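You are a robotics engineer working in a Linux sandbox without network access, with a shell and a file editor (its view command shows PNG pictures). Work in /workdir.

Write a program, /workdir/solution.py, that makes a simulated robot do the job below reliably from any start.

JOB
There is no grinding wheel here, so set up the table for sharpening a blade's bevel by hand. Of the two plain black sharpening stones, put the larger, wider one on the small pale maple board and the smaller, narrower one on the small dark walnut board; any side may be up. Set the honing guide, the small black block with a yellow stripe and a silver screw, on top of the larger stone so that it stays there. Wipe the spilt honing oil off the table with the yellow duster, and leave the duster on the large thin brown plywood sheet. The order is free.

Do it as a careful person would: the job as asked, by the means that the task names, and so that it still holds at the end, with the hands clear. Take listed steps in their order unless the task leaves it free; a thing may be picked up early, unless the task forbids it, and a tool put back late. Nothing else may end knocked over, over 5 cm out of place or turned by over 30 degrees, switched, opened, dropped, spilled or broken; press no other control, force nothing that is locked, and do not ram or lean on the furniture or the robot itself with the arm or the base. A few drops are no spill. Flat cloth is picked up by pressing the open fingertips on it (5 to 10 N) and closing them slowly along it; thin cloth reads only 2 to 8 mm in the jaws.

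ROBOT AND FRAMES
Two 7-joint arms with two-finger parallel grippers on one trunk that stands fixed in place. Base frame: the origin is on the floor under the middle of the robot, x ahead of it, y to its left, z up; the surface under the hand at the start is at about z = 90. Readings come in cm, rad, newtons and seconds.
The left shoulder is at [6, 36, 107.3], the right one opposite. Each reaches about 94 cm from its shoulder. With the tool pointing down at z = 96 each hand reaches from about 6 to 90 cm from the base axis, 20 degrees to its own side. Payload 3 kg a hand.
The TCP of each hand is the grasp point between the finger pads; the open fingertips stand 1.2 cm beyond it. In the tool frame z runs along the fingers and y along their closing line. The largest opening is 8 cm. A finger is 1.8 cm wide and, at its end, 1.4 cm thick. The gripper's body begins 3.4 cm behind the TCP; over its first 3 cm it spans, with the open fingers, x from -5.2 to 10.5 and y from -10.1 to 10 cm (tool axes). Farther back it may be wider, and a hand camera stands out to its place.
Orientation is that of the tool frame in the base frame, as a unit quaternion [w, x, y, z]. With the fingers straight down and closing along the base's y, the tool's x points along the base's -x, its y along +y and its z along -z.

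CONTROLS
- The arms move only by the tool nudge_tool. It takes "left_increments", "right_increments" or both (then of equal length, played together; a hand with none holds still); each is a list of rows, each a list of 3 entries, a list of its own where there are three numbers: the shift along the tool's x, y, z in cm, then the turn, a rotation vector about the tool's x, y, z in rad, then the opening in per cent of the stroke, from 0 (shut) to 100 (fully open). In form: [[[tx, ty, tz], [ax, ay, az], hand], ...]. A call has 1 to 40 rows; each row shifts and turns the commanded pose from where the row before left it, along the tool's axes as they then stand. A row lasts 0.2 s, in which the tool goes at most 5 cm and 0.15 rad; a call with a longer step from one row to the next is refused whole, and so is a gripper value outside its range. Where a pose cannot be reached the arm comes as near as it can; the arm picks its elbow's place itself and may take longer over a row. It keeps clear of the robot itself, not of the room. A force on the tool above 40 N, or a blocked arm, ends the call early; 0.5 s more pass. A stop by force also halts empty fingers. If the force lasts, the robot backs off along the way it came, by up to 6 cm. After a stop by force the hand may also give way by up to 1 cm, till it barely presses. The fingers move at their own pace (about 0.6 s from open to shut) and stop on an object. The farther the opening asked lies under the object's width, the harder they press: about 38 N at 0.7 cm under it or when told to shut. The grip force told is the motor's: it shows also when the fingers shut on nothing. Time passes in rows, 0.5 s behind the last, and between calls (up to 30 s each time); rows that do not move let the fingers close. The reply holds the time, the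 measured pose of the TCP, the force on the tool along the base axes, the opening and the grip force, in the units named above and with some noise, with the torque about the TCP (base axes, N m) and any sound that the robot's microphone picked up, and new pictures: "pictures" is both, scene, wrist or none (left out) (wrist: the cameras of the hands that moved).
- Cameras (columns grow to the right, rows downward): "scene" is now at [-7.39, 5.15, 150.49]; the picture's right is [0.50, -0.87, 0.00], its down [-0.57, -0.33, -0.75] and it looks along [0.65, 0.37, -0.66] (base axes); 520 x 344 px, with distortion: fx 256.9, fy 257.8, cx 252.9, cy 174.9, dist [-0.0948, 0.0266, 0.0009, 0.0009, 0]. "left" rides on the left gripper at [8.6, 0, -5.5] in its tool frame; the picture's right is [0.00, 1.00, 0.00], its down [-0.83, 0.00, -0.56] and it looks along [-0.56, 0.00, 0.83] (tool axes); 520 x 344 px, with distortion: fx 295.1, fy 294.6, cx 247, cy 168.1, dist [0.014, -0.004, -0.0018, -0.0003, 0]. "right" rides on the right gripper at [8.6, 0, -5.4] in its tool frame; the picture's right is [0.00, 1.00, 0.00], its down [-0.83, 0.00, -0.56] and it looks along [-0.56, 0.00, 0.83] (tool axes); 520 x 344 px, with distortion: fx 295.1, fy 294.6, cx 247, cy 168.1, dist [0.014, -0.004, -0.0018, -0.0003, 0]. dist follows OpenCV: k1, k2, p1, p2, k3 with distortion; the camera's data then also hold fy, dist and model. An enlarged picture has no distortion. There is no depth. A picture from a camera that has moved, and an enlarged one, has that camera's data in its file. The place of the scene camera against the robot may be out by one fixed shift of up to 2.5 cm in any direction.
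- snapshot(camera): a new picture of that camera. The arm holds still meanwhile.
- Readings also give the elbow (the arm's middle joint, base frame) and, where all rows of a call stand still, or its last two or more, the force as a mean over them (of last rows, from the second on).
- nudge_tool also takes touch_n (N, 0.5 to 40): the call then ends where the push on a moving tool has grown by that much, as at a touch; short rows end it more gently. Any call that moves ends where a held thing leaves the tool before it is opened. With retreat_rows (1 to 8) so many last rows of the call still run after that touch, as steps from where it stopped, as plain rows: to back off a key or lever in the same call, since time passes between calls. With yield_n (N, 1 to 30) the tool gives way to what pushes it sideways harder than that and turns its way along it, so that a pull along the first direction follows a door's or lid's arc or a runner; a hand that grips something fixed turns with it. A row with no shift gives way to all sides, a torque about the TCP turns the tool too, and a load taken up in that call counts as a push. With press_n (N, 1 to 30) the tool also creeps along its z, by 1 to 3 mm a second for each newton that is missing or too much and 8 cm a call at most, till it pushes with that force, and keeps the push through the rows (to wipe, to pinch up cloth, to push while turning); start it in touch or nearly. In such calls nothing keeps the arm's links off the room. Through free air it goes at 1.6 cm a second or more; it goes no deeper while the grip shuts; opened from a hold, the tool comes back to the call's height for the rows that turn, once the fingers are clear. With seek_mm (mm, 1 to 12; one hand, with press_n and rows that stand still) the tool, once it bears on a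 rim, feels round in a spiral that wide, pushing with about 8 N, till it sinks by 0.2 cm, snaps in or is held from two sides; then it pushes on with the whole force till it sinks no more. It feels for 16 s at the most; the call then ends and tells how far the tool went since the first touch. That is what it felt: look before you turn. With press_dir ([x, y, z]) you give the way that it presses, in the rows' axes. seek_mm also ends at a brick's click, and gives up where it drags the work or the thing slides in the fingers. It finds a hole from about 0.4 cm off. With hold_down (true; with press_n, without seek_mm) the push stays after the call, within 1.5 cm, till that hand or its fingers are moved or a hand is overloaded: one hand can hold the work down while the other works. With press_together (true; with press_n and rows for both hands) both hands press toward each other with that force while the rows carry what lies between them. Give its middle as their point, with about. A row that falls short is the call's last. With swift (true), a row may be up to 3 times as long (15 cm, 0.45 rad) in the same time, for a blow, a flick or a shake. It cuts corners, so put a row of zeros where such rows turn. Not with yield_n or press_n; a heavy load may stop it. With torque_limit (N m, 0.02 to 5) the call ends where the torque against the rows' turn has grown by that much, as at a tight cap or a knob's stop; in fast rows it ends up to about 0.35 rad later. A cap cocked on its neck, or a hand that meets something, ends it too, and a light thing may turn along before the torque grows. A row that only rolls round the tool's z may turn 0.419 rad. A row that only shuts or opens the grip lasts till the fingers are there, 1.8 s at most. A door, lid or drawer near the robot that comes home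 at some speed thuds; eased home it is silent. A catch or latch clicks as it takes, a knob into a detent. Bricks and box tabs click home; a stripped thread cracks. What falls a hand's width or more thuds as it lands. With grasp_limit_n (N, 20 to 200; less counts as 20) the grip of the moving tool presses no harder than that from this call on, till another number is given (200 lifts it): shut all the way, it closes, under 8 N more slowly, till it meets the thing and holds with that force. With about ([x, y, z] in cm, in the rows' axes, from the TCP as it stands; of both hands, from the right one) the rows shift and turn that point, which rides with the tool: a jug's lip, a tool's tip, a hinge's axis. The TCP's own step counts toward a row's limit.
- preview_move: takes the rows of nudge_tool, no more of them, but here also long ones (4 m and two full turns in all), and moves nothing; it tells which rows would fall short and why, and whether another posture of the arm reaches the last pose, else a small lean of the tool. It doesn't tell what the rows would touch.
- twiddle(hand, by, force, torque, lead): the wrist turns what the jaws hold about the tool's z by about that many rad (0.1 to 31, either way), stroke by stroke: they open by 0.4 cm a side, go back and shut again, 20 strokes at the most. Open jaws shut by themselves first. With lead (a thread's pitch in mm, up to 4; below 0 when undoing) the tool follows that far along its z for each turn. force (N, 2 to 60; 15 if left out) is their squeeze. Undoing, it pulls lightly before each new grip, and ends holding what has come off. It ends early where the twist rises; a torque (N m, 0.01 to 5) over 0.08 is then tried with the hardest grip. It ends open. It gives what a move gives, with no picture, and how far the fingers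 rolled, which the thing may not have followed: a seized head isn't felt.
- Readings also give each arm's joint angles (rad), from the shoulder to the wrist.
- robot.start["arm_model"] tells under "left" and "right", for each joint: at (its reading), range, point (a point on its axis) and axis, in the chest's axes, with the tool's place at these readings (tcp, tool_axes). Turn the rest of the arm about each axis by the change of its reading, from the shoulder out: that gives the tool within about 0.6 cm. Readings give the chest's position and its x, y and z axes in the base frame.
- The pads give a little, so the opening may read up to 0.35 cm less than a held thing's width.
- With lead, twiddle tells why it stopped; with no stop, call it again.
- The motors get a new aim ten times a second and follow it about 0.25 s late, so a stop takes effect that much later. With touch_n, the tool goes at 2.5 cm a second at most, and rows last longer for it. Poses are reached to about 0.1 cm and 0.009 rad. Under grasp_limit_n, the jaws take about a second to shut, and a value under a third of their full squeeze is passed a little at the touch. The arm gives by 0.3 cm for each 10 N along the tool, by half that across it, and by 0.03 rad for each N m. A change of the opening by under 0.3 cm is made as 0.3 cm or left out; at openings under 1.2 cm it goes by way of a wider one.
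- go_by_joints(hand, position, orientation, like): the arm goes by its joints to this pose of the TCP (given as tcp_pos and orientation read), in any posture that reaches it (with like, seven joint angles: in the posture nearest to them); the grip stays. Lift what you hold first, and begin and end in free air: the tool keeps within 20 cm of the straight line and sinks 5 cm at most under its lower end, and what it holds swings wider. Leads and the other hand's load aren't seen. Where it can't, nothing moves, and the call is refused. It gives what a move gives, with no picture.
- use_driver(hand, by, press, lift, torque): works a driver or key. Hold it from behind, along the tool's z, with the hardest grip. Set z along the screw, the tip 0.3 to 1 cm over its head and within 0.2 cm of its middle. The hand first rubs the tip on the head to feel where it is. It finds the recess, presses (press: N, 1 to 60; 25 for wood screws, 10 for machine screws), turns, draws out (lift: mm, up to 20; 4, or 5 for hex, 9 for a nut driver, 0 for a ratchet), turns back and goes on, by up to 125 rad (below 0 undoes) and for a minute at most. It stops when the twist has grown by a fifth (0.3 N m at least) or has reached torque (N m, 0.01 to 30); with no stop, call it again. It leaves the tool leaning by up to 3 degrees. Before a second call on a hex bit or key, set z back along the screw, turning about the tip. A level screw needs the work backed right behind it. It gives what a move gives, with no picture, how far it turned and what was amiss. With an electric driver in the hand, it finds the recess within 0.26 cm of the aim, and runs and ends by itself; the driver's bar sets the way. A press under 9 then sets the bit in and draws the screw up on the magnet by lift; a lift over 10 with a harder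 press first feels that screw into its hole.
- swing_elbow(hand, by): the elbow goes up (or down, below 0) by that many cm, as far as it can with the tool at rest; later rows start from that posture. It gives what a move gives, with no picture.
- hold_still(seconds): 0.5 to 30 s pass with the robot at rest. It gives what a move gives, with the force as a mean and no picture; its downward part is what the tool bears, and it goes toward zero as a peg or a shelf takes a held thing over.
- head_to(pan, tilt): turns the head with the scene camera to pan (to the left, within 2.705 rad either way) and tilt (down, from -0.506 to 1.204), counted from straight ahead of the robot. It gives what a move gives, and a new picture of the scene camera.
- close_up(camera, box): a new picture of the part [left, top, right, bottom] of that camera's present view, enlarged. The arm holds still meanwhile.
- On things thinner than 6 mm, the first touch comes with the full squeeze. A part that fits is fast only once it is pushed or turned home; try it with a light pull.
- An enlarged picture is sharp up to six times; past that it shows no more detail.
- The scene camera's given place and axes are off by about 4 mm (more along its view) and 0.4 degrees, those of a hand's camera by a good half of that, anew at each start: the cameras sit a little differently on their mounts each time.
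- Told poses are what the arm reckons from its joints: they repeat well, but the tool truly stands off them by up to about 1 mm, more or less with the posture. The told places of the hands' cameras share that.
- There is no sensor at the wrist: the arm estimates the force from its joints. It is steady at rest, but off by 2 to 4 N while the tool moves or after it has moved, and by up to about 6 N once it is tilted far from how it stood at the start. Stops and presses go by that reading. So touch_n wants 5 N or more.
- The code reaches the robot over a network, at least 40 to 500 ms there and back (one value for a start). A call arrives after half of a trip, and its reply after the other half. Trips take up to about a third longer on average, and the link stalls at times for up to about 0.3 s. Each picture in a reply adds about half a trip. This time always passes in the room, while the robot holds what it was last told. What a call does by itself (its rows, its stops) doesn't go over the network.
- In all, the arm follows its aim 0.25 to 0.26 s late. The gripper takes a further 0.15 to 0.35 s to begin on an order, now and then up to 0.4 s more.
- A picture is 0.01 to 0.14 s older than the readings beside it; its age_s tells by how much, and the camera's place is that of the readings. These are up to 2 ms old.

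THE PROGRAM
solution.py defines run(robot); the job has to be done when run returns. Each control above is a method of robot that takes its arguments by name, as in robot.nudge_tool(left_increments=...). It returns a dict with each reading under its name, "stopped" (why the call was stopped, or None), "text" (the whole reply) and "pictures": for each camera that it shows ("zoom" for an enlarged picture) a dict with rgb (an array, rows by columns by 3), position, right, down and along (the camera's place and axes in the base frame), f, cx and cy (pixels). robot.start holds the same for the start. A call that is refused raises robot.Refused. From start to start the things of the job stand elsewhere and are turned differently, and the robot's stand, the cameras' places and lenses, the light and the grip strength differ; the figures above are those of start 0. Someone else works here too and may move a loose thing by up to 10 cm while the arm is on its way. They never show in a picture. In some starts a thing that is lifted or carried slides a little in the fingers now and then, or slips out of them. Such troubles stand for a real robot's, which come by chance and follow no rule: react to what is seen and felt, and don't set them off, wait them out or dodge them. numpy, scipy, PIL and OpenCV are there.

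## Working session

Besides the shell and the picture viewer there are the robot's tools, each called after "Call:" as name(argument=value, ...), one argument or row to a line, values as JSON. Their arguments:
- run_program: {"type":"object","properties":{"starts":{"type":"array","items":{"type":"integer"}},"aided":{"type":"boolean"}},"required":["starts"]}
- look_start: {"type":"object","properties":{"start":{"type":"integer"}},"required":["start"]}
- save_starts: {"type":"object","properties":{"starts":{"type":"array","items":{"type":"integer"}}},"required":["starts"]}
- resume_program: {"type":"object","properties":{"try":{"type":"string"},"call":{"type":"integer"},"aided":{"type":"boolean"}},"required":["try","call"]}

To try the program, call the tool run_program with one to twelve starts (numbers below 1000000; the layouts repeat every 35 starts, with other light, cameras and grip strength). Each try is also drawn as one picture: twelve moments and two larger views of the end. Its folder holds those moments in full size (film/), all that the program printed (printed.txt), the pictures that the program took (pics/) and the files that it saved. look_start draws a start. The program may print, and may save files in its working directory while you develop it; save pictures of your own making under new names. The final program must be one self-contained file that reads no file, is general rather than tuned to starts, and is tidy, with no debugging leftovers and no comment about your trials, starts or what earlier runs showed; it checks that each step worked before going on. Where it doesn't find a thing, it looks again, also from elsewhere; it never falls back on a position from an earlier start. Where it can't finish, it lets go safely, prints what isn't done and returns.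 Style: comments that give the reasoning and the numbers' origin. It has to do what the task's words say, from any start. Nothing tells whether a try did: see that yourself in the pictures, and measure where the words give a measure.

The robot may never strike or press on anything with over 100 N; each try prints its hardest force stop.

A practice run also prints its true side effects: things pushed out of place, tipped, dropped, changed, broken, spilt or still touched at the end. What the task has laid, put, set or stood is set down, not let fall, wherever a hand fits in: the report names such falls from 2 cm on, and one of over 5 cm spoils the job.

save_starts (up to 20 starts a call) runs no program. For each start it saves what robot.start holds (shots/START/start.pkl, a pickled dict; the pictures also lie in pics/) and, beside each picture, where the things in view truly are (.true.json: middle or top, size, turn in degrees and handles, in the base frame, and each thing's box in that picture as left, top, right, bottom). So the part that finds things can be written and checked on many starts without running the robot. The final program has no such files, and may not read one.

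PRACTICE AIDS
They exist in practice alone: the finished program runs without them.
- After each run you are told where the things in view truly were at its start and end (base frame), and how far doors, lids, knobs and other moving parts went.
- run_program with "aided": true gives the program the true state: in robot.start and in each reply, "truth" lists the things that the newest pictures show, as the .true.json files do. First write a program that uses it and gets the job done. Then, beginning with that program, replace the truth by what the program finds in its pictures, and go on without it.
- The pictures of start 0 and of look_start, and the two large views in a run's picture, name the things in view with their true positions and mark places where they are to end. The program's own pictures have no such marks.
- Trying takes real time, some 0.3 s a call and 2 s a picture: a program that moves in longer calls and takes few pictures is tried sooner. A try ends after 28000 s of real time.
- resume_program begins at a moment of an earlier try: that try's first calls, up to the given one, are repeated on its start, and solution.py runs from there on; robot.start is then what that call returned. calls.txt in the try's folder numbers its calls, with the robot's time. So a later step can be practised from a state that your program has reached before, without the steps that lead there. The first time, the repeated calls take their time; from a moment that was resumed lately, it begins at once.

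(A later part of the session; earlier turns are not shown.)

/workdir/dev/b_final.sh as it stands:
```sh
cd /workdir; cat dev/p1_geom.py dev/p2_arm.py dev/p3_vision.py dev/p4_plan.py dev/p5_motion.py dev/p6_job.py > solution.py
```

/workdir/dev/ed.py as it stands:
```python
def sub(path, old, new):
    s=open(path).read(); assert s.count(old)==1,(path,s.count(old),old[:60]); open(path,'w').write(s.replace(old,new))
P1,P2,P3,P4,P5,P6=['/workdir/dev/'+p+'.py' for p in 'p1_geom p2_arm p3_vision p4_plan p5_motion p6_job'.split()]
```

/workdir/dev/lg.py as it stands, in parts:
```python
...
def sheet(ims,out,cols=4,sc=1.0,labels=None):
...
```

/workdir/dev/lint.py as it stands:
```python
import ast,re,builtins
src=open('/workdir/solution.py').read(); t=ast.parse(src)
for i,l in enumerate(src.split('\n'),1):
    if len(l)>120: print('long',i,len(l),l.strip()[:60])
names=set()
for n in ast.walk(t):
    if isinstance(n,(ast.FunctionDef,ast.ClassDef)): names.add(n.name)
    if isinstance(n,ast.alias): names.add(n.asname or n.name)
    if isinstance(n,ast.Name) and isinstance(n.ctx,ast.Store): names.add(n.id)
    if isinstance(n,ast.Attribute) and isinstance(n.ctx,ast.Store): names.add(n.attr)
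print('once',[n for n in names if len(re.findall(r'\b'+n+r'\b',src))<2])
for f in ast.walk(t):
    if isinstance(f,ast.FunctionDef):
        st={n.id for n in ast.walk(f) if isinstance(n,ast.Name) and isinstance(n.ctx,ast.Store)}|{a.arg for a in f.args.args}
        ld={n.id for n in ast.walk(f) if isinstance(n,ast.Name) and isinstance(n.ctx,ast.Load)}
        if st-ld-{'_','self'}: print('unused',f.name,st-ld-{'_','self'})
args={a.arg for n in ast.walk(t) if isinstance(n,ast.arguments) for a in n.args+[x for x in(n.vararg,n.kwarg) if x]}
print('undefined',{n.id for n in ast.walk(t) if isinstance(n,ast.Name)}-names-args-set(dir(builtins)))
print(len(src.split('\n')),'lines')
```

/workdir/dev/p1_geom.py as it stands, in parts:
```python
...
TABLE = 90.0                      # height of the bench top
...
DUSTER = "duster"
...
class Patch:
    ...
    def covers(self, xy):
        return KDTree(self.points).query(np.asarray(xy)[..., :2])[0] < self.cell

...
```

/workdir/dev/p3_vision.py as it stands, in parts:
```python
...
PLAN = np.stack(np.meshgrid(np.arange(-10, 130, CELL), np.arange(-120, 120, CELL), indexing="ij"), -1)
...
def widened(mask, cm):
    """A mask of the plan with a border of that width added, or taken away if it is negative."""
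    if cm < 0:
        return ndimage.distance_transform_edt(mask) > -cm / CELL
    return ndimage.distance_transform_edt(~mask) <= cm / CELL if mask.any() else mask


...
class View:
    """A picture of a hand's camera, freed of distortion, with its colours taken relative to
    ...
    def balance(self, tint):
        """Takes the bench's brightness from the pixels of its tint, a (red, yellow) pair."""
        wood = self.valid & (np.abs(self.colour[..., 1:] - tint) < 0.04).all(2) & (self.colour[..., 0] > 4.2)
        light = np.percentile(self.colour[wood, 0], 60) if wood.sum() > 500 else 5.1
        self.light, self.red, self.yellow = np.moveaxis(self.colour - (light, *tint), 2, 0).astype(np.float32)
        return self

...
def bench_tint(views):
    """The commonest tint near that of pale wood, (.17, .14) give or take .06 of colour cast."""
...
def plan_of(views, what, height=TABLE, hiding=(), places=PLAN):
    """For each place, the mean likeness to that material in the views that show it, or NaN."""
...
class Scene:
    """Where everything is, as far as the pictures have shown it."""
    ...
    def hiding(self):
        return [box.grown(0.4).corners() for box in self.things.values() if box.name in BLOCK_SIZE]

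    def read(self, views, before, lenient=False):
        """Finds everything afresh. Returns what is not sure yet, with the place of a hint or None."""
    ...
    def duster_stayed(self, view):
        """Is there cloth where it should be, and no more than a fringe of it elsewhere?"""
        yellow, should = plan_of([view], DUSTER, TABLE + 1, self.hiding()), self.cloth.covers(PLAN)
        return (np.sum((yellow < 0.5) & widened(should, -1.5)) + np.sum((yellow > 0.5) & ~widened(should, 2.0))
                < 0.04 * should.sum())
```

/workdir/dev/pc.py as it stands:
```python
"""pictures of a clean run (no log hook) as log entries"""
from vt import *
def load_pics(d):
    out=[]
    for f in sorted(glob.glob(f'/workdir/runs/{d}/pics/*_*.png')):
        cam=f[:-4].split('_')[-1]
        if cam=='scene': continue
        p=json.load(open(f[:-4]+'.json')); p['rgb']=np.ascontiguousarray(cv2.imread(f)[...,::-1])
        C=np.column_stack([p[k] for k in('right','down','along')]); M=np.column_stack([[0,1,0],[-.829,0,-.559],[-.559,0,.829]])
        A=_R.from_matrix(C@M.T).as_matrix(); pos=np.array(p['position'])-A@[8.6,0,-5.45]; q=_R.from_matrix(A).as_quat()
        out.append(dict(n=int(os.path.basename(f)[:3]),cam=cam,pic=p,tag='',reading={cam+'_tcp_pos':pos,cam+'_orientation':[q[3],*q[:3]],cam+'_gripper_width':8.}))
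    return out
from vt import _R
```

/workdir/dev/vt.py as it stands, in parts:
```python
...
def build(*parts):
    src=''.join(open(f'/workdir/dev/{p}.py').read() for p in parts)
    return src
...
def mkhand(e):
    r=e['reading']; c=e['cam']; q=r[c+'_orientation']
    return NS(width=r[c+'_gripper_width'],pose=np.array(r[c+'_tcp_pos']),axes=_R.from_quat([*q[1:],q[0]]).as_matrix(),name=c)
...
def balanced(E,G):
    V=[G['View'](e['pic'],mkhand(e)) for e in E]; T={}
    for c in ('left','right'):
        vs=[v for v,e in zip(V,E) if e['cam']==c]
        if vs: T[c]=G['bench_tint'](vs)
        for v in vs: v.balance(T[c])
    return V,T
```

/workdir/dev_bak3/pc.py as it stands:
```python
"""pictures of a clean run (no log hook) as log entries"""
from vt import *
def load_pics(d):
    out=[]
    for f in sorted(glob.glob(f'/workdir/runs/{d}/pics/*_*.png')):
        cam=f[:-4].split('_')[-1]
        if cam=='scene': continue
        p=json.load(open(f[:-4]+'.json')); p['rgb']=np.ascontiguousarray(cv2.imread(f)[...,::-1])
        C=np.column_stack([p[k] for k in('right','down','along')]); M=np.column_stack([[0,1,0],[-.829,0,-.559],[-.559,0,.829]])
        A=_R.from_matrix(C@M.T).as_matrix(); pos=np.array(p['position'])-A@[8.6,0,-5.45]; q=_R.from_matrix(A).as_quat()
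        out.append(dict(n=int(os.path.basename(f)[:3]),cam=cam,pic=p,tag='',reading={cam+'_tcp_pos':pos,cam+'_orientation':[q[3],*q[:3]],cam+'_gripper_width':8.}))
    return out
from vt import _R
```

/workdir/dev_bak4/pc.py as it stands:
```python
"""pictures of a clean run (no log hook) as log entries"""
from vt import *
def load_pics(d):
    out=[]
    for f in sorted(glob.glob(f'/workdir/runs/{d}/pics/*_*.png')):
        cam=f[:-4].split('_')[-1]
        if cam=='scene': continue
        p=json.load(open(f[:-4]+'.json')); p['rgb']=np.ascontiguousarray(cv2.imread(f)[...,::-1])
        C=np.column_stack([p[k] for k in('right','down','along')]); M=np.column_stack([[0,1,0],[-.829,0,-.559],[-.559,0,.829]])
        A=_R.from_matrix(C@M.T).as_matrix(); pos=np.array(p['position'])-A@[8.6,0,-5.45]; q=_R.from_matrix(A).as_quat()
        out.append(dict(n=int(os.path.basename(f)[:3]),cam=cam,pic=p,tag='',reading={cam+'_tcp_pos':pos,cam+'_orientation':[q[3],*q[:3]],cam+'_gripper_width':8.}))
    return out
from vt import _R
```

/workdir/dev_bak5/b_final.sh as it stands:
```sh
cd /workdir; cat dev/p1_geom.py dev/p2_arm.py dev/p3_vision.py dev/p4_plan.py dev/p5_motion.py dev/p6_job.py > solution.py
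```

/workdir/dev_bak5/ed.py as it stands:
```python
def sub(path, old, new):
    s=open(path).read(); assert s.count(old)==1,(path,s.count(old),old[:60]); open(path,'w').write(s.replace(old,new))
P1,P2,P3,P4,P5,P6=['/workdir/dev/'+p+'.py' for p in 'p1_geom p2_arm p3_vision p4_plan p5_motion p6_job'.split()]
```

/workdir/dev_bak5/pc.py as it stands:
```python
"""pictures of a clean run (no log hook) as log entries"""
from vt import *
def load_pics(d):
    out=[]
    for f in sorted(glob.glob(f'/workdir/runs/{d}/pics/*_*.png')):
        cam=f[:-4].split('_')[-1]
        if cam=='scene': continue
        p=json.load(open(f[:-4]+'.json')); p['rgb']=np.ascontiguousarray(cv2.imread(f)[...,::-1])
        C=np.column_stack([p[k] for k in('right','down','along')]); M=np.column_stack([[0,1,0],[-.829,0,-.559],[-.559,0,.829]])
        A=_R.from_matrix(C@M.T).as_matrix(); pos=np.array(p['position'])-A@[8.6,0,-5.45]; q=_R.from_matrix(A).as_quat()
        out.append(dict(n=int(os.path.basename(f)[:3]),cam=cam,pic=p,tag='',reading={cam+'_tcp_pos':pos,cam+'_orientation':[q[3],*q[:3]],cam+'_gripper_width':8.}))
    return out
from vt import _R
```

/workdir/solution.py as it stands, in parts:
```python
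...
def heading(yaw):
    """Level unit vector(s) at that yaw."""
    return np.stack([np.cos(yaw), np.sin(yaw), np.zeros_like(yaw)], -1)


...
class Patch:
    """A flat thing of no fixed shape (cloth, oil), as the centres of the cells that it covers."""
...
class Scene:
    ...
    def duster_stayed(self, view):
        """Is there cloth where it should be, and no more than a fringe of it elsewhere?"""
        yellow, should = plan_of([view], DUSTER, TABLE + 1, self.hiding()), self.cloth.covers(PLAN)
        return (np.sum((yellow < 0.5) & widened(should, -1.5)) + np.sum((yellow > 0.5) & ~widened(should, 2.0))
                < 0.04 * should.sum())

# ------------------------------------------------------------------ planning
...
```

```bash
cd /workdir/dev && cat > t_101b.py <<'E'
from pc import *
exec(build('p1_geom','p2_arm','p3_vision'))
L={e['n']:e for e in load_pics('019_start101')}
V0,T=balanced([L[n] for n in(7,9,12,14,15,17,20)],globals())
mk=lambda n:View(L[n]['pic'],mkhand(L[n])).balance(T[L[n]['cam']])
ims=[]
for sv,near_ in(((86,88,90,91,93,96,98),(103,106)),((113,116,118,120,121,123,125),(130,133)),((140,142,144,147,148,150,152),(157,160))):
    S=Scene(); S.read([mk(n) for n in sv],{}); print('cloth',S.cloth.xy.round(1),round(S.cloth.area))
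    for n in near_:
        v=mk(n); out=[]
        for h in(1,2,3,4):
            y,sh=plan_of([v],DUSTER,TABLE+h,S.hiding()),S.cloth.covers(PLAN)
            out.append('h%d %.3f+%.3f'%(h,np.sum((y<.5)&widened(sh,-1.5))/sh.sum(),np.sum((y>.5)&~widened(sh,2.))/sh.sum()))
        print('  ',n,S.duster_stayed(v),out)
E
timeout 500 python3 t_101b.py
```

```text
cloth [75.6 -2.3] 116
   103 True ['h1 0.001+0.000', 'h2 0.001+0.000', 'h3 0.005+0.000', 'h4 0.007+0.000']
   106 False ['h1 0.003+0.043', 'h2 0.003+0.020', 'h3 0.009+0.009', 'h4 0.023+0.000']
cloth [75.6 -2.3] 117
   130 True ['h1 0.001+0.000', 'h2 0.001+0.000', 'h3 0.005+0.000', 'h4 0.008+0.000']
   133 False ['h1 0.004+0.042', 'h2 0.005+0.020', 'h3 0.013+0.005', 'h4 0.024+0.000']
cloth [75.6 -2.3] 116
   157 True ['h1 0.001+0.000', 'h2 0.003+0.000', 'h3 0.005+0.000', 'h4 0.008+0.000']
   160 False ['h1 0.003+0.042', 'h2 0.004+0.020', 'h3 0.012+0.007', 'h4 0.021+0.000']
```

```bash
cd /workdir && python3 - <<'E'
exec(open('/workdir/dev/ed.py').read())
sub(P3,'''        """Is there cloth where it should be, and no more than a fringe of it elsewhere?"""
        yellow, should = plan_of([view], DUSTER, TABLE + 1, self.hiding()), self.cloth.covers(PLAN)
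        return (np.sum((yellow < 0.5) & widened(should, -1.5)) + np.sum((yellow > 0.5) & ~widened(should, 2.0))
                < 0.04 * should.sum())
''','''        """Is there cloth where it should be, and no more than a fringe of it elsewhere? Its outline
        is about 1 cm over the bench when it lies spread out, and 3 cm when it is bunched up."""
        should = self.cloth.covers(PLAN)
        inner, outer = widened(should, -1.5), widened(should, 2.0)
        plans = (plan_of([view], DUSTER, TABLE + height, self.hiding()) for height in (1, 3))
        return any(np.sum((yellow < 0.5) & inner | (yellow > 0.5) & ~outer) < 0.04 * should.sum() for yellow in plans)
''')
E
sh dev/b_final.sh; python3 dev/lint.py; cp solution.py dev/solution_v4.py; cd dev; cat >> t_101b.py <<'E'
    c=S.cloth
    for d in(3,5,9):
        r=[]
        for a in np.arange(4)*np.pi/2:
            S.cloth=Patch(c.points+d*heading(a)[:2],c.cell); r.append(int(S.duster_stayed(v)))
        print('   shifted by',d,r)
E
timeout 500 python3 t_101b.py | cut -c1-40
```

```text
once []
undefined {'trouble'}
1950 lines
cloth [75.6 -2.3] 116
   103 True ['h1 0.001+0.000', 'h2 0.001
   106 True ['h1 0.003+0.043', 'h2 0.003
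   shifted by 3 [0, 0, 0, 0]
   shifted by 5 [0, 0, 0, 0]
   shifted by 9 [0, 0, 0, 0]
cloth [75.6 -2.3] 117
   130 True ['h1 0.001+0.000', 'h2 0.001
   133 True ['h1 0.004+0.042', 'h2 0.005
   shifted by 3 [0, 0, 0, 0]
   shifted by 5 [0, 0, 0, 0]
   shifted by 9 [0, 0, 0, 0]
cloth [75.6 -2.3] 116
   157 True ['h1 0.001+0.000', 'h2 0.003
   160 True ['h1 0.003+0.042', 'h2 0.004
   shifted by 3 [0, 0, 0, 0]
   shifted by 5 [0, 0, 0, 0]
   shifted by 9 [0, 0, 0, 0]
```

Call:
run_program(
  starts=[112,113,114,115,116,117,118,119,120,121,122,123],
)

```text
start 112: the program ran to its end; ended at 278 s after 130 calls; force stops 0; side effects: none; picture: runs/020_start112/film.png
truly, at the start (base frame, cm): sharpening stone middle [42.9, 34.8, 95.4], turned 155.0 degrees; figured maple sample middle [64.6, 31.2, 90.9], turned 91.0 degrees; sharpening stone middle [50.4, 33.2, 95.2], turned 107.0 degrees; walnut cover plate middle [61.4, 45.8, 90.6], turned 52.0 degrees; honing guide middle [43.7, 19.2, 92.2], turned -174.0 degrees; yellow duster middle [57.2, 70.0, 90.4], its own corners [[44.1, 79.3, 90.6], [47.6, 58.0, 90.5], [69.7, 61.3, 90.5], [67.0, 82.0, 90.6]], 96% lying open; thin plywood offcut middle [62.0, 8.0, 90.3], turned 0.0 degrees
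truly, at the end (base frame, cm): sharpening stone middle [64.5, 31.2, 97.2], turned 165.0 degrees; figured maple sample middle [64.6, 31.2, 90.9], turned 91.0 degrees; sharpening stone middle [60.6, 46.0, 96.4], turned 97.0 degrees; walnut cover plate middle [61.4, 45.8, 90.6], turned 52.0 degrees; honing guide middle [63.5, 31.5, 104.8], turned 169.0 degrees; yellow duster middle [62.8, 6.5, 92.7], its own corners [[54.6, 0.2, 90.9], [62.0, 2.5, 91.2], [68.9, 12.1, 90.9], [64.2, 7.4, 90.9]], 26% lying open; thin plywood offcut middle [62.0, 8.0, 90.3], turned 0.0 degrees
truly, parts that move: bevel tongue turns from 0 (shut) to 175 (open) degrees: 9 at the start, 9 to 9 on the way, 9 at the end

start 113: the program ran to its end; ended at 301 s after 158 calls; force stops 0; side effects: none; picture: runs/020_start113/film.png
truly, at the start (base frame, cm): sharpening stone middle [45.8, 34.8, 95.4], turned -54.0 degrees; figured maple sample middle [57.1, 32.4, 90.9], turned -170.0 degrees; sharpening stone middle [33.0, 30.7, 95.2], turned -72.0 degrees; walnut cover plate middle [60.2, 50.7, 90.6], turned -151.0 degrees; honing guide middle [36.9, 10.6, 92.2], turned 51.0 degrees; yellow duster middle [52.2, 70.0, 90.4], its own corners [[39.1, 79.3, 90.6], [42.6, 58.0, 90.5], [64.7, 61.3, 90.5], [62.0, 82.0, 90.6]], 96% lying open; thin plywood offcut middle [57.0, 8.0, 90.3], turned 0.0 degrees
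truly, at the end (base frame, cm): sharpening stone middle [57.0, 32.5, 97.2], turned -49.0 degrees; figured maple sample middle [57.1, 32.4, 90.9], turned -170.0 degrees; sharpening stone middle [59.9, 50.3, 96.4], turned -91.0 degrees; walnut cover plate middle [60.2, 50.7, 90.6], turned -151.0 degrees; honing guide middle [57.0, 32.5, 104.8], turned 135.0 degrees; yellow duster middle [57.5, 7.5, 92.5], its own corners [[55.4, 17.4, 90.9], [54.9, 6.5, 90.9], [53.6, 1.8, 90.9], [58.0, 11.8, 90.9]], 28% lying open; thin plywood offcut middle [57.0, 8.0, 90.3], turned 0.0 degrees
truly, parts that move: bevel tongue turns from 0 (shut) to 175 (open) degrees: 9 at the start, 9 to 9 on the way, 9 at the end; bevel locking knob turns from 0 (shut) to 120 (open) degrees: 0 at the start, 0 to 0 on the way, 0 at the end
Trouble: the left hand stopped in row 8 (left hand): the held thing left the tool; the commanded pose is now the measured one.

start 114: the program ran to its end; ended at 383 s after 199 calls; force stops 0; side effects: none; picture: runs/020_start114/film.png
truly, at the start (base frame, cm): sharpening stone middle [42.3, -7.6, 95.4], turned -84.0 degrees; figured maple sample middle [72.1, -4.2, 90.9], turned -135.0 degrees; sharpening stone middle [56.4, 1.2, 95.2], turned 130.0 degrees; walnut cover plate middle [83.0, 6.4, 90.6], turned 78.0 degrees; honing guide middle [51.5, 13.4, 92.2], turned 72.0 degrees; yellow duster middle [93.5, 26.7, 90.4], its own corners [[90.8, 42.6, 90.6], [78.2, 25.1, 90.5], [96.1, 11.7, 90.5], [108.9, 28.3, 90.6]], 96% lying open; thin plywood offcut middle [53.0, -20.5, 90.3], turned -45.0 degrees; guitar drawing middle [87.8, -33.2, 90.1], its own corners [[115.2, 25.0, 91.8], [33.7, -61.4, 97.0], [61.0, -90.5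, 91.9], [144.7, -4.1, 92.2]], 100% lying open; laminated neck blank middle [90.9, -39.0, 92.7], turned -132.0 degrees
truly, at the end (base frame, cm): sharpening stone middle [72.5, -4.4, 97.2], turned -88.0 degrees; figured maple sample middle [72.1, -4.2, 90.9], turned -135.0 degrees; sharpening stone middle [83.0, 6.3, 96.4], turned 82.0 degrees; walnut cover plate middle [83.0, 6.4, 90.6], turned 78.0 degrees; honing guide middle [72.1, -4.6, 104.8], turned 96.0 degrees; yellow duster middle [51.5, -19.2, 92.6], its own corners [[50.5, -16.4, 91.1], [44.5, -23.9, 91.0], [46.3, -20.2, 90.9], [55.9, -18.7, 90.9]], 30% lying open; thin plywood offcut middle [53.0, -20.5, 90.3], turned -45.0 degrees
truly, parts that move: bevel tongue turns from 0 (shut) to 175 (open) degrees: 9 at the start, 9 to 9 on the way, 9 at the end; bevel locking knob turns from 0 (shut) to 120 (open) degrees: 0 at the start, 0 to 0 on the way, 0 at the end
Trouble: the right hand stopped in row 7 (right hand): the held thing left the tool; the commanded pose is now the measured one.
Trouble: the right hand stopped in row 8 (right hand): the held thing left the tool; the commanded pose is now the measured one.

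start 115: the program ran to its end; ended at 328 s after 139 calls; force stops 0; side effects: none; picture: runs/020_start115/film.png
truly, at the start (base frame, cm): sharpening stone middle [61.9, 9.9, 95.4], turned 174.0 degrees; figured maple sample middle [73.0, -2.5, 90.9], turned -110.0 degrees; sharpening stone middle [68.1, 12.1, 95.2], turned -133.0 degrees; walnut cover plate middle [84.6, 8.3, 90.6], turned 33.0 degrees; honing guide middle [42.1, -8.8, 92.2], turned -92.0 degrees; yellow duster middle [93.5, 26.8, 90.4], its own corners [[90.8, 42.6, 90.6], [78.2, 25.1, 90.5], [96.1, 11.7, 90.5], [108.9, 28.3, 90.6]], 96% lying open; thin plywood offcut middle [53.0, -20.5, 90.3], turned -45.0 degrees
truly, at the end (base frame, cm): sharpening stone middle [73.2, -2.5, 97.2], turned 159.0 degrees; figured maple sample middle [73.0, -2.5, 90.9], turned -110.0 degrees; sharpening stone middle [84.5, 8.3, 96.4], turned -29.0 degrees; walnut cover plate middle [84.6, 8.3, 90.6], turned 33.0 degrees; honing guide middle [73.4, -2.4, 104.8], turned -21.0 degrees; yellow duster middle [51.8, -20.9, 92.3], its own corners [[43.5, -17.7, 90.9], [53.3, -24.4, 91.1], [49.2, -25.5, 90.9], [53.3, -10.8, 91.1]], 35% lying open; thin plywood offcut middle [53.0, -20.5, 90.3], turned -45.0 degrees
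truly, parts that move: bevel tongue turns from 0 (shut) to 175 (open) degrees: 9 at the start, 9 to 9 on the way, 9 at the end; bevel locking knob turns from 0 (shut) to 120 (open) degrees: 0 at the start, 0 to 0 on the way, 0 at the end

start 116: the program ran to its end; ended at 303 s after 136 calls; force stops 0; side effects: none; picture: runs/020_start116/film.png
truly, at the start (base frame, cm): sharpening stone middle [39.3, -3.7, 95.4], turned 146.0 degrees; figured maple sample middle [66.0, -1.1, 90.9], turned -114.0 degrees; sharpening stone middle [58.6, 18.6, 95.2], turned 103.0 degrees; walnut cover plate middle [85.8, 7.1, 90.6], turned 63.0 degrees; honing guide middle [38.0, -11.8, 92.2], turned -23.0 degrees; yellow duster middle [93.5, 26.7, 90.4], its own corners [[90.8, 42.6, 90.6], [78.2, 25.1, 90.5], [96.1, 11.7, 90.5], [108.9, 28.3, 90.6]], 96% lying open; thin plywood offcut middle [53.0, -20.5, 90.3], turned -45.0 degrees
truly, at the end (base frame, cm): sharpening stone middle [66.0, -1.2, 97.2], turned 142.0 degrees; figured maple sample middle [66.0, -1.1, 90.9], turned -114.0 degrees; sharpening stone middle [86.1, 7.3, 96.4], turned 77.0 degrees; walnut cover plate middle [85.8, 7.1, 90.6], turned 62.0 degrees; honing guide middle [66.0, -1.3, 104.8], turned -43.0 degrees; yellow duster middle [51.3, -19.2, 92.8], its own corners [[53.7, -14.2, 91.1], [45.2, -24.4, 91.5], [46.2, -23.3, 90.9], [56.0, -16.7, 91.0]], 29% lying open; thin plywood offcut middle [53.0, -20.5, 90.3], turned -45.0 degrees
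truly, parts that move: bevel tongue turns from 0 (shut) to 175 (open) degrees: 9 at the start, 9 to 9 on the way, 9 at the end

start 117: the program ran to its end; ended at 206 s after 115 calls; force stops 0; side effects: none; picture: runs/020_start117/film.png
truly, at the start (base frame, cm): sharpening stone middle [46.4, 38.1, 95.4], turned -31.0 degrees; figured maple sample middle [36.5, 45.3, 90.9], turned 178.0 degrees; sharpening stone middle [36.9, 61.7, 95.2], turned 82.0 degrees; walnut cover plate middle [53.3, 53.1, 90.6], turned -7.0 degrees; honing guide middle [29.9, 14.9, 92.2], turned 35.0 degrees; yellow duster middle [42.2, 80.0, 90.4], its own corners [[29.1, 89.3, 90.6], [32.6, 68.0, 90.5], [54.7, 71.3, 90.5], [52.0, 92.0, 90.6]], 96% lying open; thin plywood offcut middle [47.0, 18.0, 90.3], turned 0.0 degrees
truly, at the end (base frame, cm): sharpening stone middle [46.4, 38.1, 95.4], turned -31.0 degrees; figured maple sample middle [36.5, 45.3, 90.9], turned 178.0 degrees; sharpening stone middle [36.9, 61.7, 95.2], turned 82.0 degrees; walnut cover plate middle [53.3, 53.1, 90.6], turned -7.0 degrees; honing guide middle [29.9, 14.9, 92.2], turned 35.0 degrees; yellow duster middle [42.2, 80.0, 90.4], its own corners [[29.1, 89.3, 90.6], [32.6, 68.0, 90.5], [54.7, 71.3, 90.5], [52.0, 92.0, 90.6]], 96% lying open; thin plywood offcut middle [47.0, 18.0, 90.3], turned 0.0 degrees
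Trouble: the pictures do not show the maple board, plywood sheet, honing guide.
Trouble: the pictures do not show the maple board, plywood sheet, honing guide.
Trouble: the pictures do not show the maple board, plywood sheet, honing guide.
Trouble: the pictures do not show the maple board, plywood sheet, honing guide.
Trouble: the pictures do not show the maple board, honing guide.
Not done: the last look at the bench failed, so no part of the job is known to be done.

start 118: the program ran to its end; ended at 354 s after 154 calls; force stops 0; side effects: none; picture: runs/020_start118/film.png
truly, at the start (base frame, cm): sharpening stone middle [63.6, -0.4, 95.4], turned -43.0 degrees; figured maple sample middle [69.8, -23.8, 90.9], turned 73.0 degrees; sharpening stone middle [59.1, -15.1, 95.2], turned -167.0 degrees; walnut cover plate middle [80.0, -11.3, 90.6], turned -127.0 degrees; honing guide middle [46.1, -20.9, 92.2], turned 167.0 degrees; yellow duster middle [93.5, 5.5, 90.4], its own corners [[90.8, 21.4, 90.6], [78.2, 3.8, 90.5], [96.1, -9.5, 90.5], [108.9, 7.1, 90.6]], 96% lying open; thin plywood offcut middle [53.0, -41.7, 90.3], turned -45.0 degrees
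truly, at the end (base frame, cm): sharpening stone middle [69.8, -24.1, 97.2], turned -49.0 degrees; figured maple sample middle [69.8, -23.8, 90.9], turned 73.0 degrees; sharpening stone middle [80.3, -11.3, 96.4], turned -173.0 degrees; walnut cover plate middle [80.0, -11.3, 90.6], turned -127.0 degrees; honing guide middle [69.8, -24.0, 104.8], turned 130.0 degrees; yellow duster middle [51.3, -41.4, 92.3], its own corners [[50.6, -34.7, 90.9], [45.7, -34.9, 90.9], [48.0, -38.0, 90.9], [56.9, -40.5, 90.8]], 30% lying open; thin plywood offcut middle [53.0, -41.7, 90.3], turned -45.0 degrees
truly, parts that move: bevel tongue turns from 0 (shut) to 175 (open) degrees: 9 at the start, 9 to 9 on the way, 9 at the end
Trouble: the fingers met something on their way to the honing guide.

start 119: the program ran to its end; ended at 367 s after 156 calls; force stops 0; side effects: none; picture: runs/020_start119/film.png
truly, at the start (base frame, cm): sharpening stone middle [51.8, 1.6, 95.4], turned 92.0 degrees; figured maple sample middle [77.6, -0.1, 90.9], turned 155.0 degrees; sharpening stone middle [63.8, 12.5, 95.2], turned -107.0 degrees; walnut cover plate middle [88.9, 10.3, 90.6], turned -139.0 degrees; honing guide middle [53.6, 10.3, 92.2], turned -50.0 degrees; yellow duster middle [93.6, 26.9, 90.5], its own corners [[90.7, 42.7, 90.6], [78.8, 24.7, 90.5], [95.8, 12.0, 90.5], [108.9, 28.3, 90.6]], 93% lying open; thin plywood offcut middle [53.9, -18.9, 90.3], turned 138.0 degrees
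truly, at the end (base frame, cm): sharpening stone middle [77.4, -0.1, 97.2], turned -26.0 degrees; figured maple sample middle [77.6, -0.1, 90.9], turned 155.0 degrees; sharpening stone middle [88.7, 10.0, 96.4], turned -21.0 degrees; walnut cover plate middle [88.9, 10.3, 90.6], turned -139.0 degrees; honing guide middle [77.4, 0.1, 104.8], turned 154.0 degrees; yellow duster middle [52.5, -19.7, 92.7], its own corners [[49.4, -15.5, 91.3], [42.7, -18.6, 90.9], [48.4, -18.3, 90.9], [57.1, -16.9, 90.9]], 27% lying open; thin plywood offcut middle [53.9, -18.9, 90.3], turned 138.0 degrees
truly, parts that move: bevel tongue turns from 0 (shut) to 175 (open) degrees: 9 at the start, 9 to 9 on the way, 9 at the end; bevel locking knob turns from 0 (shut) to 120 (open) degrees: 0 at the start, 0 to 0 on the way, 0 at the end

start 120: the program ran to its end; ended at 292 s after 133 calls; force stops 0; side effects: none; picture: runs/020_start120/film.png
truly, at the start (base frame, cm): sharpening stone middle [37.4, -5.7, 95.4], turned 16.0 degrees; figured maple sample middle [72.1, -4.2, 90.9], turned -135.0 degrees; sharpening stone middle [55.1, 14.5, 95.2], turned -89.0 degrees; walnut cover plate middle [84.4, 9.3, 90.6], turned -79.0 degrees; honing guide middle [58.9, 3.6, 92.2], turned 168.0 degrees; yellow duster middle [93.5, 26.7, 90.4], its own corners [[90.8, 42.6, 90.6], [78.2, 25.1, 90.5], [96.1, 11.7, 90.5], [108.9, 28.3, 90.6]], 96% lying open; thin plywood offcut middle [50.1, -18.1, 90.3], turned 135.0 degrees
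truly, at the end (base frame, cm): sharpening stone middle [72.2, -4.7, 97.2], turned 14.0 degrees; figured maple sample middle [72.1, -4.2, 90.9], turned -135.0 degrees; sharpening stone middle [84.7, 9.5, 96.4], turned -112.0 degrees; walnut cover plate middle [84.4, 9.3, 90.6], turned -79.0 degrees; honing guide middle [72.2, -4.4, 104.8], turned -163.0 degrees; yellow duster middle [48.4, -18.5, 92.7], its own corners [[48.1, -15.8, 91.0], [40.9, -23.6, 91.3], [42.9, -18.2, 90.9], [53.5, -14.8, 91.0]], 28% lying open; thin plywood offcut middle [50.1, -18.1, 90.3], turned 135.0 degrees

start 121: the program ran to its end; ended at 299 s after 129 calls; force stops 0; side effects: none; picture: runs/020_start121/film.png
truly, at the start (base frame, cm): sharpening stone middle [60.2, -3.7, 95.4], turned 57.0 degrees; figured maple sample middle [72.1, -25.4, 90.9], turned -135.0 degrees; sharpening stone middle [66.8, -15.3, 95.2], turned 53.0 degrees; walnut cover plate middle [82.9, -6.1, 90.6], turned 40.0 degrees; honing guide middle [48.2, -15.9, 92.2], turned 30.0 degrees; yellow duster middle [93.5, 5.5, 90.4], its own corners [[90.9, 21.3, 90.6], [78.2, 3.9, 90.5], [96.2, -9.5, 90.5], [108.9, 7.0, 90.6]], 95% lying open; thin plywood offcut middle [50.6, -40.6, 90.3], turned -50.0 degrees
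truly, at the end (base frame, cm): sharpening stone middle [73.1, -26.3, 97.2], turned 60.0 degrees; figured maple sample middle [72.1, -25.4, 90.9], turned -135.0 degrees; sharpening stone middle [83.4, -6.2, 96.4], turned 99.0 degrees; walnut cover plate middle [83.0, -6.2, 90.6], turned 40.0 degrees; honing guide middle [72.9, -26.5, 104.8], turned 61.0 degrees; yellow duster middle [47.9, -43.6, 92.7], its own corners [[45.7, -38.3, 90.9], [47.3, -38.4, 90.9], [48.1, -42.5, 90.9], [51.5, -45.0, 90.9]], 26% lying open; thin plywood offcut middle [50.6, -40.6, 90.3], turned -50.0 degrees
truly, parts that move: bevel tongue turns from 0 (shut) to 175 (open) degrees: 9 at the start, 9 to 9 on the way, 9 at the end

start 122: the program ran to its end; ended at 325 s after 135 calls; force stops 0; side effects: none; picture: runs/020_start122/film.png
truly, at the start (base frame, cm): sharpening stone middle [61.2, 2.8, 95.4], turned -25.0 degrees; figured maple sample middle [70.6, -8.2, 90.9], turned 38.0 degrees; sharpening stone middle [50.9, 0.3, 95.2], turned 21.0 degrees; walnut cover plate middle [79.0, 9.7, 90.6], turned -158.0 degrees; honing guide middle [40.0, -1.2, 92.2], turned 122.0 degrees; yellow duster middle [93.5, 26.7, 90.4], its own corners [[90.8, 42.6, 90.6], [78.2, 25.1, 90.5], [96.1, 11.7, 90.5], [108.9, 28.3, 90.6]], 96% lying open; thin plywood offcut middle [53.0, -20.5, 90.3], turned -45.0 degrees; guitar drawing middle [87.8, -33.2, 90.1], its own corners [[115.2, 25.0, 91.8], [33.7, -61.4, 97.0], [61.0, -90.5, 91.9], [144.7, -4.1, 92.2]], 100% lying open; laminated neck blank middle [90.9, -39.0, 92.7], turned -132.0 degrees
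truly, at the end (base frame, cm): sharpening stone middle [70.3, -8.1, 97.2], turned -23.0 degrees; figured maple sample middle [70.6, -8.2, 90.9], turned 38.0 degrees; sharpening stone middle [79.1, 9.7, 96.4], turned 22.0 degrees; walnut cover plate middle [79.0, 9.7, 90.6], turned -159.0 degrees; honing guide middle [70.3, -8.1, 104.8], turned 153.0 degrees; yellow duster middle [51.5, -20.0, 92.6], its own corners [[50.8, -18.4, 91.0], [41.9, -18.0, 91.1], [46.9, -23.2, 90.9], [55.9, -15.6, 91.1]], 30% lying open; thin plywood offcut middle [53.0, -20.5, 90.3], turned -45.0 degrees
truly, parts that move: bevel tongue turns from 0 (shut) to 175 (open) degrees: 9 at the start, 9 to 9 on the way, 9 at the end

start 123: the program ran to its end; ended at 391 s after 164 calls; force stops 0; side effects: none; picture: runs/020_start123/film.png
truly, at the start (base frame, cm): sharpening stone middle [28.2, 14.8, 95.4], turned 135.0 degrees; figured maple sample middle [57.9, 38.4, 90.9], turned -174.0 degrees; sharpening stone middle [28.1, 31.5, 95.2], turned -21.0 degrees; walnut cover plate middle [48.0, 60.0, 90.6], turned 92.0 degrees; honing guide middle [33.8, 36.3, 92.2], turned -107.0 degrees; yellow duster middle [47.2, 75.2, 90.5], its own corners [[34.1, 84.4, 90.6], [37.8, 63.2, 90.8], [59.5, 66.2, 90.5], [57.1, 87.1, 90.6]], 95% lying open; thin plywood offcut middle [50.7, 11.4, 90.3], turned 0.0 degrees
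truly, at the end (base frame, cm): sharpening stone middle [58.3, 38.3, 97.2], turned 141.0 degrees; figured maple sample middle [57.9, 38.4, 90.9], turned -174.0 degrees; sharpening stone middle [47.7, 60.2, 92.9], turned -12.0 degrees; walnut cover plate middle [48.0, 60.0, 90.6], turned 92.0 degrees; honing guide middle [58.6, 38.3, 104.8], turned 139.0 degrees; yellow duster middle [51.5, 10.8, 92.4], its own corners [[50.3, 17.0, 90.9], [45.9, 12.4, 90.9], [51.4, 2.5, 90.9], [56.9, 10.1, 91.0]], 34% lying open; thin plywood offcut middle [50.7, 11.4, 90.3], turned 0.0 degrees; disc box front latch middle [63.5, -64.7, 104.8], turned to 0.0 degrees (shut 0.0, open 80.0); guitar drawing middle [85.6, 28.6, 90.1], its own corners [[63.8, 89.1, 91.8], [67.2, -29.6, 97.0], [107.2, -30.9, 91.9], [105.3, 89.4, 92.2]], 100% lying open
truly, parts that move: bevel tongue turns from 0 (shut) to 175 (open) degrees: 9 at the start, 9 to 9 on the way, 9 at the end; bevel locking knob turns from 0 (shut) to 120 (open) degrees: 0 at the start, 0 to 0 on the way, 0 at the end; disc box front latch turns from 0 (shut) to 80 (open) degrees: 0 at the start, 0 to 0 on the way, 0 at the end
Trouble: the left hand stopped in row 12 (left hand): the held thing left the tool; the commanded pose is now the measured one.
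```

```bash
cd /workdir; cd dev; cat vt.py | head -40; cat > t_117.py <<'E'
from pc import *
exec(build('p1_geom','p2_arm','p3_vision'))
L=load_pics('020_start117'); print([(e['n'],e['cam'][0]) for e in L[:14]])
V,T=balanced(L[:10],globals()); print(T)
if __name__=='__main__':
    sheet([e['pic']['rgb'] for e in L[:9]],'s117.png',cols=3,sc=.75,labels=[f"{e['n']}{e['cam']}" for e in L[:9]])
    for e,v in zip(L,V): print(e['n'],e['cam'],'clipped %.2f'%(e['pic']['rgb'].max(2)>=254).mean(),'level %.2f'%(v.colour[0,0,0]-v.light[0,0]))
E
python3 t_117.py
```

```text
"""helpers for vision development"""
import sys,glob,os,time,json,pickle
sys.path.insert(0,'/workdir/dev')
from lg import *
def build(*parts):
    src=''.join(open(f'/workdir/dev/{p}.py').read() for p in parts)
    return src
NAMES={'honing guide':'honing guide','figured maple sample':'maple board','walnut cover plate':'walnut board','thin plywood offcut':'plywood sheet'}
def tboxes(truth,G):
    out={}
    for t in truth or []:
        n=t['name']; name=NAMES.get(n)
        if n=='sharpening stone': name=G['LARGE'] if max(t['size'])>10.65 else G['SMALL']
        if not name: continue
        if name in G['BOARD_SIZE']: out[name]=G['Box'](name,G['BOARD_SIZE'][name],np.array(t['centre'][:2]),np.radians(t['yaw']+90),t['foot_top_z'][0])
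        else: out[name]=G['Box'](name,G['BLOCK_SIZE'][name],np.array(t['centre'][:2]),np.radians(t['yaw']),t['foot_top_z'][0])
    return out
def survey_sets():
    return sorted([os.path.basename(d) for d in glob.glob('/workdir/runs/00[56]_*')],key=lambda s:int(s.split('start')[1]))
def oil_of(truth):
    d=[t for t in truth if 'duster' in t['name']][0]; cc=np.array(d['centre'][:2]); a=0 if cc[1]>50 else -np.pi/4
    R=np.array([[np.cos(a),-np.sin(a)],[np.sin(a),np.cos(a)]]); return cc+R@[-15.4,-18.5]
from types import SimpleNamespace as NS
from scipy.spatial.transform import Rotation as _R
def mkhand(e):
    r=e['reading']; c=e['cam']; q=r[c+'_orientation']
    return NS(width=r[c+'_gripper_width'],pose=np.array(r[c+'_tcp_pos']),axes=_R.from_quat([*q[1:],q[0]]).as_matrix(),name=c)
def crop(e,v,boxes,S=4,half=130,cols=((0,255,0),(255,0,0),(0,128,255)),G=None):
    im=cv2.undistort(e['pic']['rgb'],v.lens,np.array(e['pic']['dist'])); c=v.project(boxes[0].centre)
    im=im.copy(); im[~v.valid]//=2
    M=np.array([[S,0,half-S*c[0]],[0,S,half-S*c[1]]]); im=cv2.warpAffine(im,M,(2*half,2*half),flags=cv2.INTER_CUBIC)
    im=(255*(im/255.)**.7).astype(np.uint8)
    for b,col in zip(boxes,cols):
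        uv=np.clip((v.project(b.corners())-c)*S+half,-5000,5000)
        cv2.polylines(im,[cv2.convexHull(uv.astype(np.int32))],True,col,1)
    return im
def balanced(E,G):
    V=[G['View'](e['pic'],mkhand(e)) for e in E]; T={}
    for c in ('left','right'):
        vs=[v for v,e in zip(V,E) if e['cam']==c]
[(0, 'l'), (0, 'r'), (6, 'r'), (8, 'r'), (10, 'r'), (11, 'l'), (14, 'l'), (16, 'l'), (18, 'l'), (21, 'r'), (23, 'r'), (29, 'r'), (32, 'r'), (34, 'r')]
{'left': array([0.1525, 0.1725]), 'right': array([0.1175, 0.0325])}
0 left clipped 0.00 level 5.04
0 right clipped 0.00 level 5.30
6 right clipped 0.12 level 5.46
8 right clipped 0.00 level 5.35
10 right clipped 0.08 level 5.36
11 left clipped 0.00 level 5.00
14 left clipped 0.00 level 5.08
16 left clipped 0.00 level 5.06
18 left clipped 0.03 level 5.10
21 right clipped 0.20 level 5.46
```

View /workdir/view/s117.png

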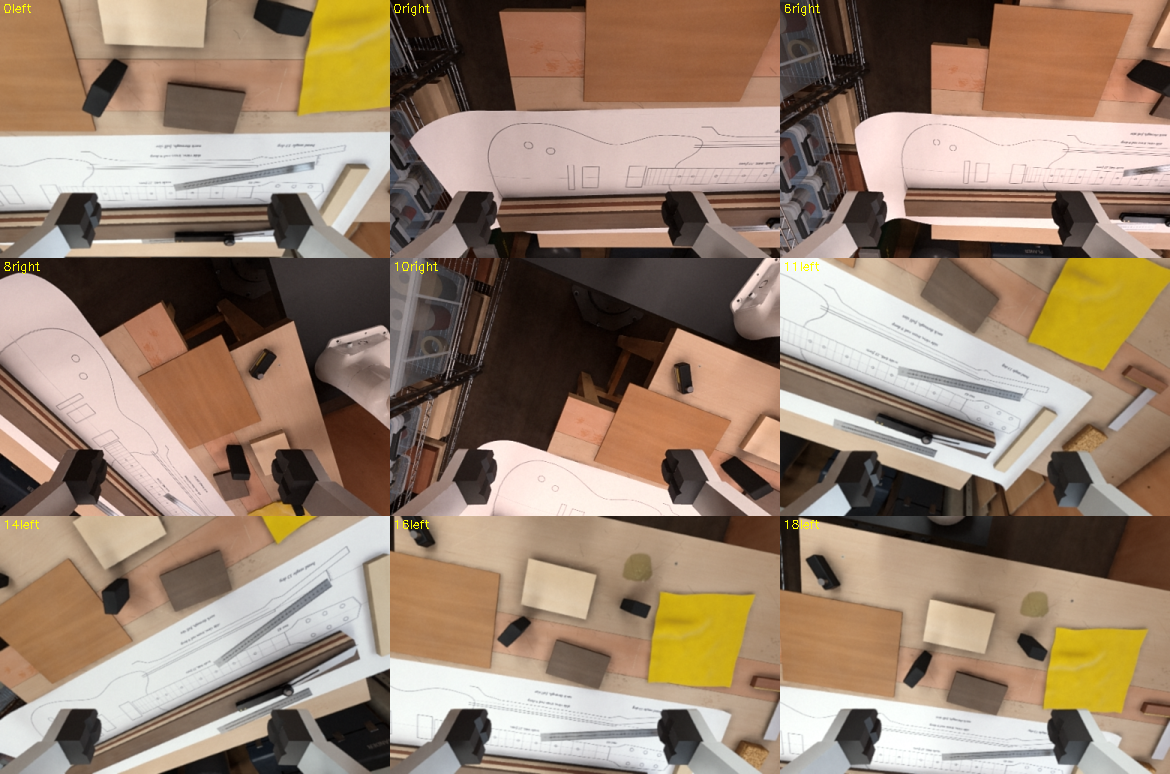

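```bash
cd /workdir; cd dev; cat > t_tint0.py <<'E'
"""collects the tint histograms of the first survey of every run"""
from pc import *
exec(build('p1_geom','p2_arm','p3_vision'))
out={}
for d in sorted(glob.glob('/workdir/runs/0*_start*')):
    n=os.path.basename(d)
    if int(n[:3]) in(1,2,3,4,8,9,14,16,17,18): continue
    fs=sorted(glob.glob(d+'/pics/*_*.png'))
    if len(fs)<8: continue
    gl=glob.glob; glob.glob=lambda p:sorted(gl(p))[:11]
    L=load_pics(n); glob.glob=gl
    for c in('left','right'):
        E=[e for e in L if e['cam']==c]; E=[E[0]]+[e for e in E[1:] if e['reading'][c+'_tcp_pos'][2]>133][:4]
        V=[View(e['pic'],mkhand(e)) for e in E]
        col=np.vstack([v.colour[v.valid&(v.colour[...,0]>4.3)][::5] for v in V]).astype(np.float16)
        out[n,c]=(col,bench_tint(V))
pickle.dump(out,open('/tmp/tint.pkl','wb')); print(len(out))
T=np.array([t for _,t in out.values()]); print(T.mean(0),T.std(0),T.min(0),T.max(0))
E
timeout 570 python3 t_tint0.py
```

```text
228
[0.16763158 0.13429825] [0.02551625 0.01925848] [0.1025 0.0325] [0.2325 0.1925]
```

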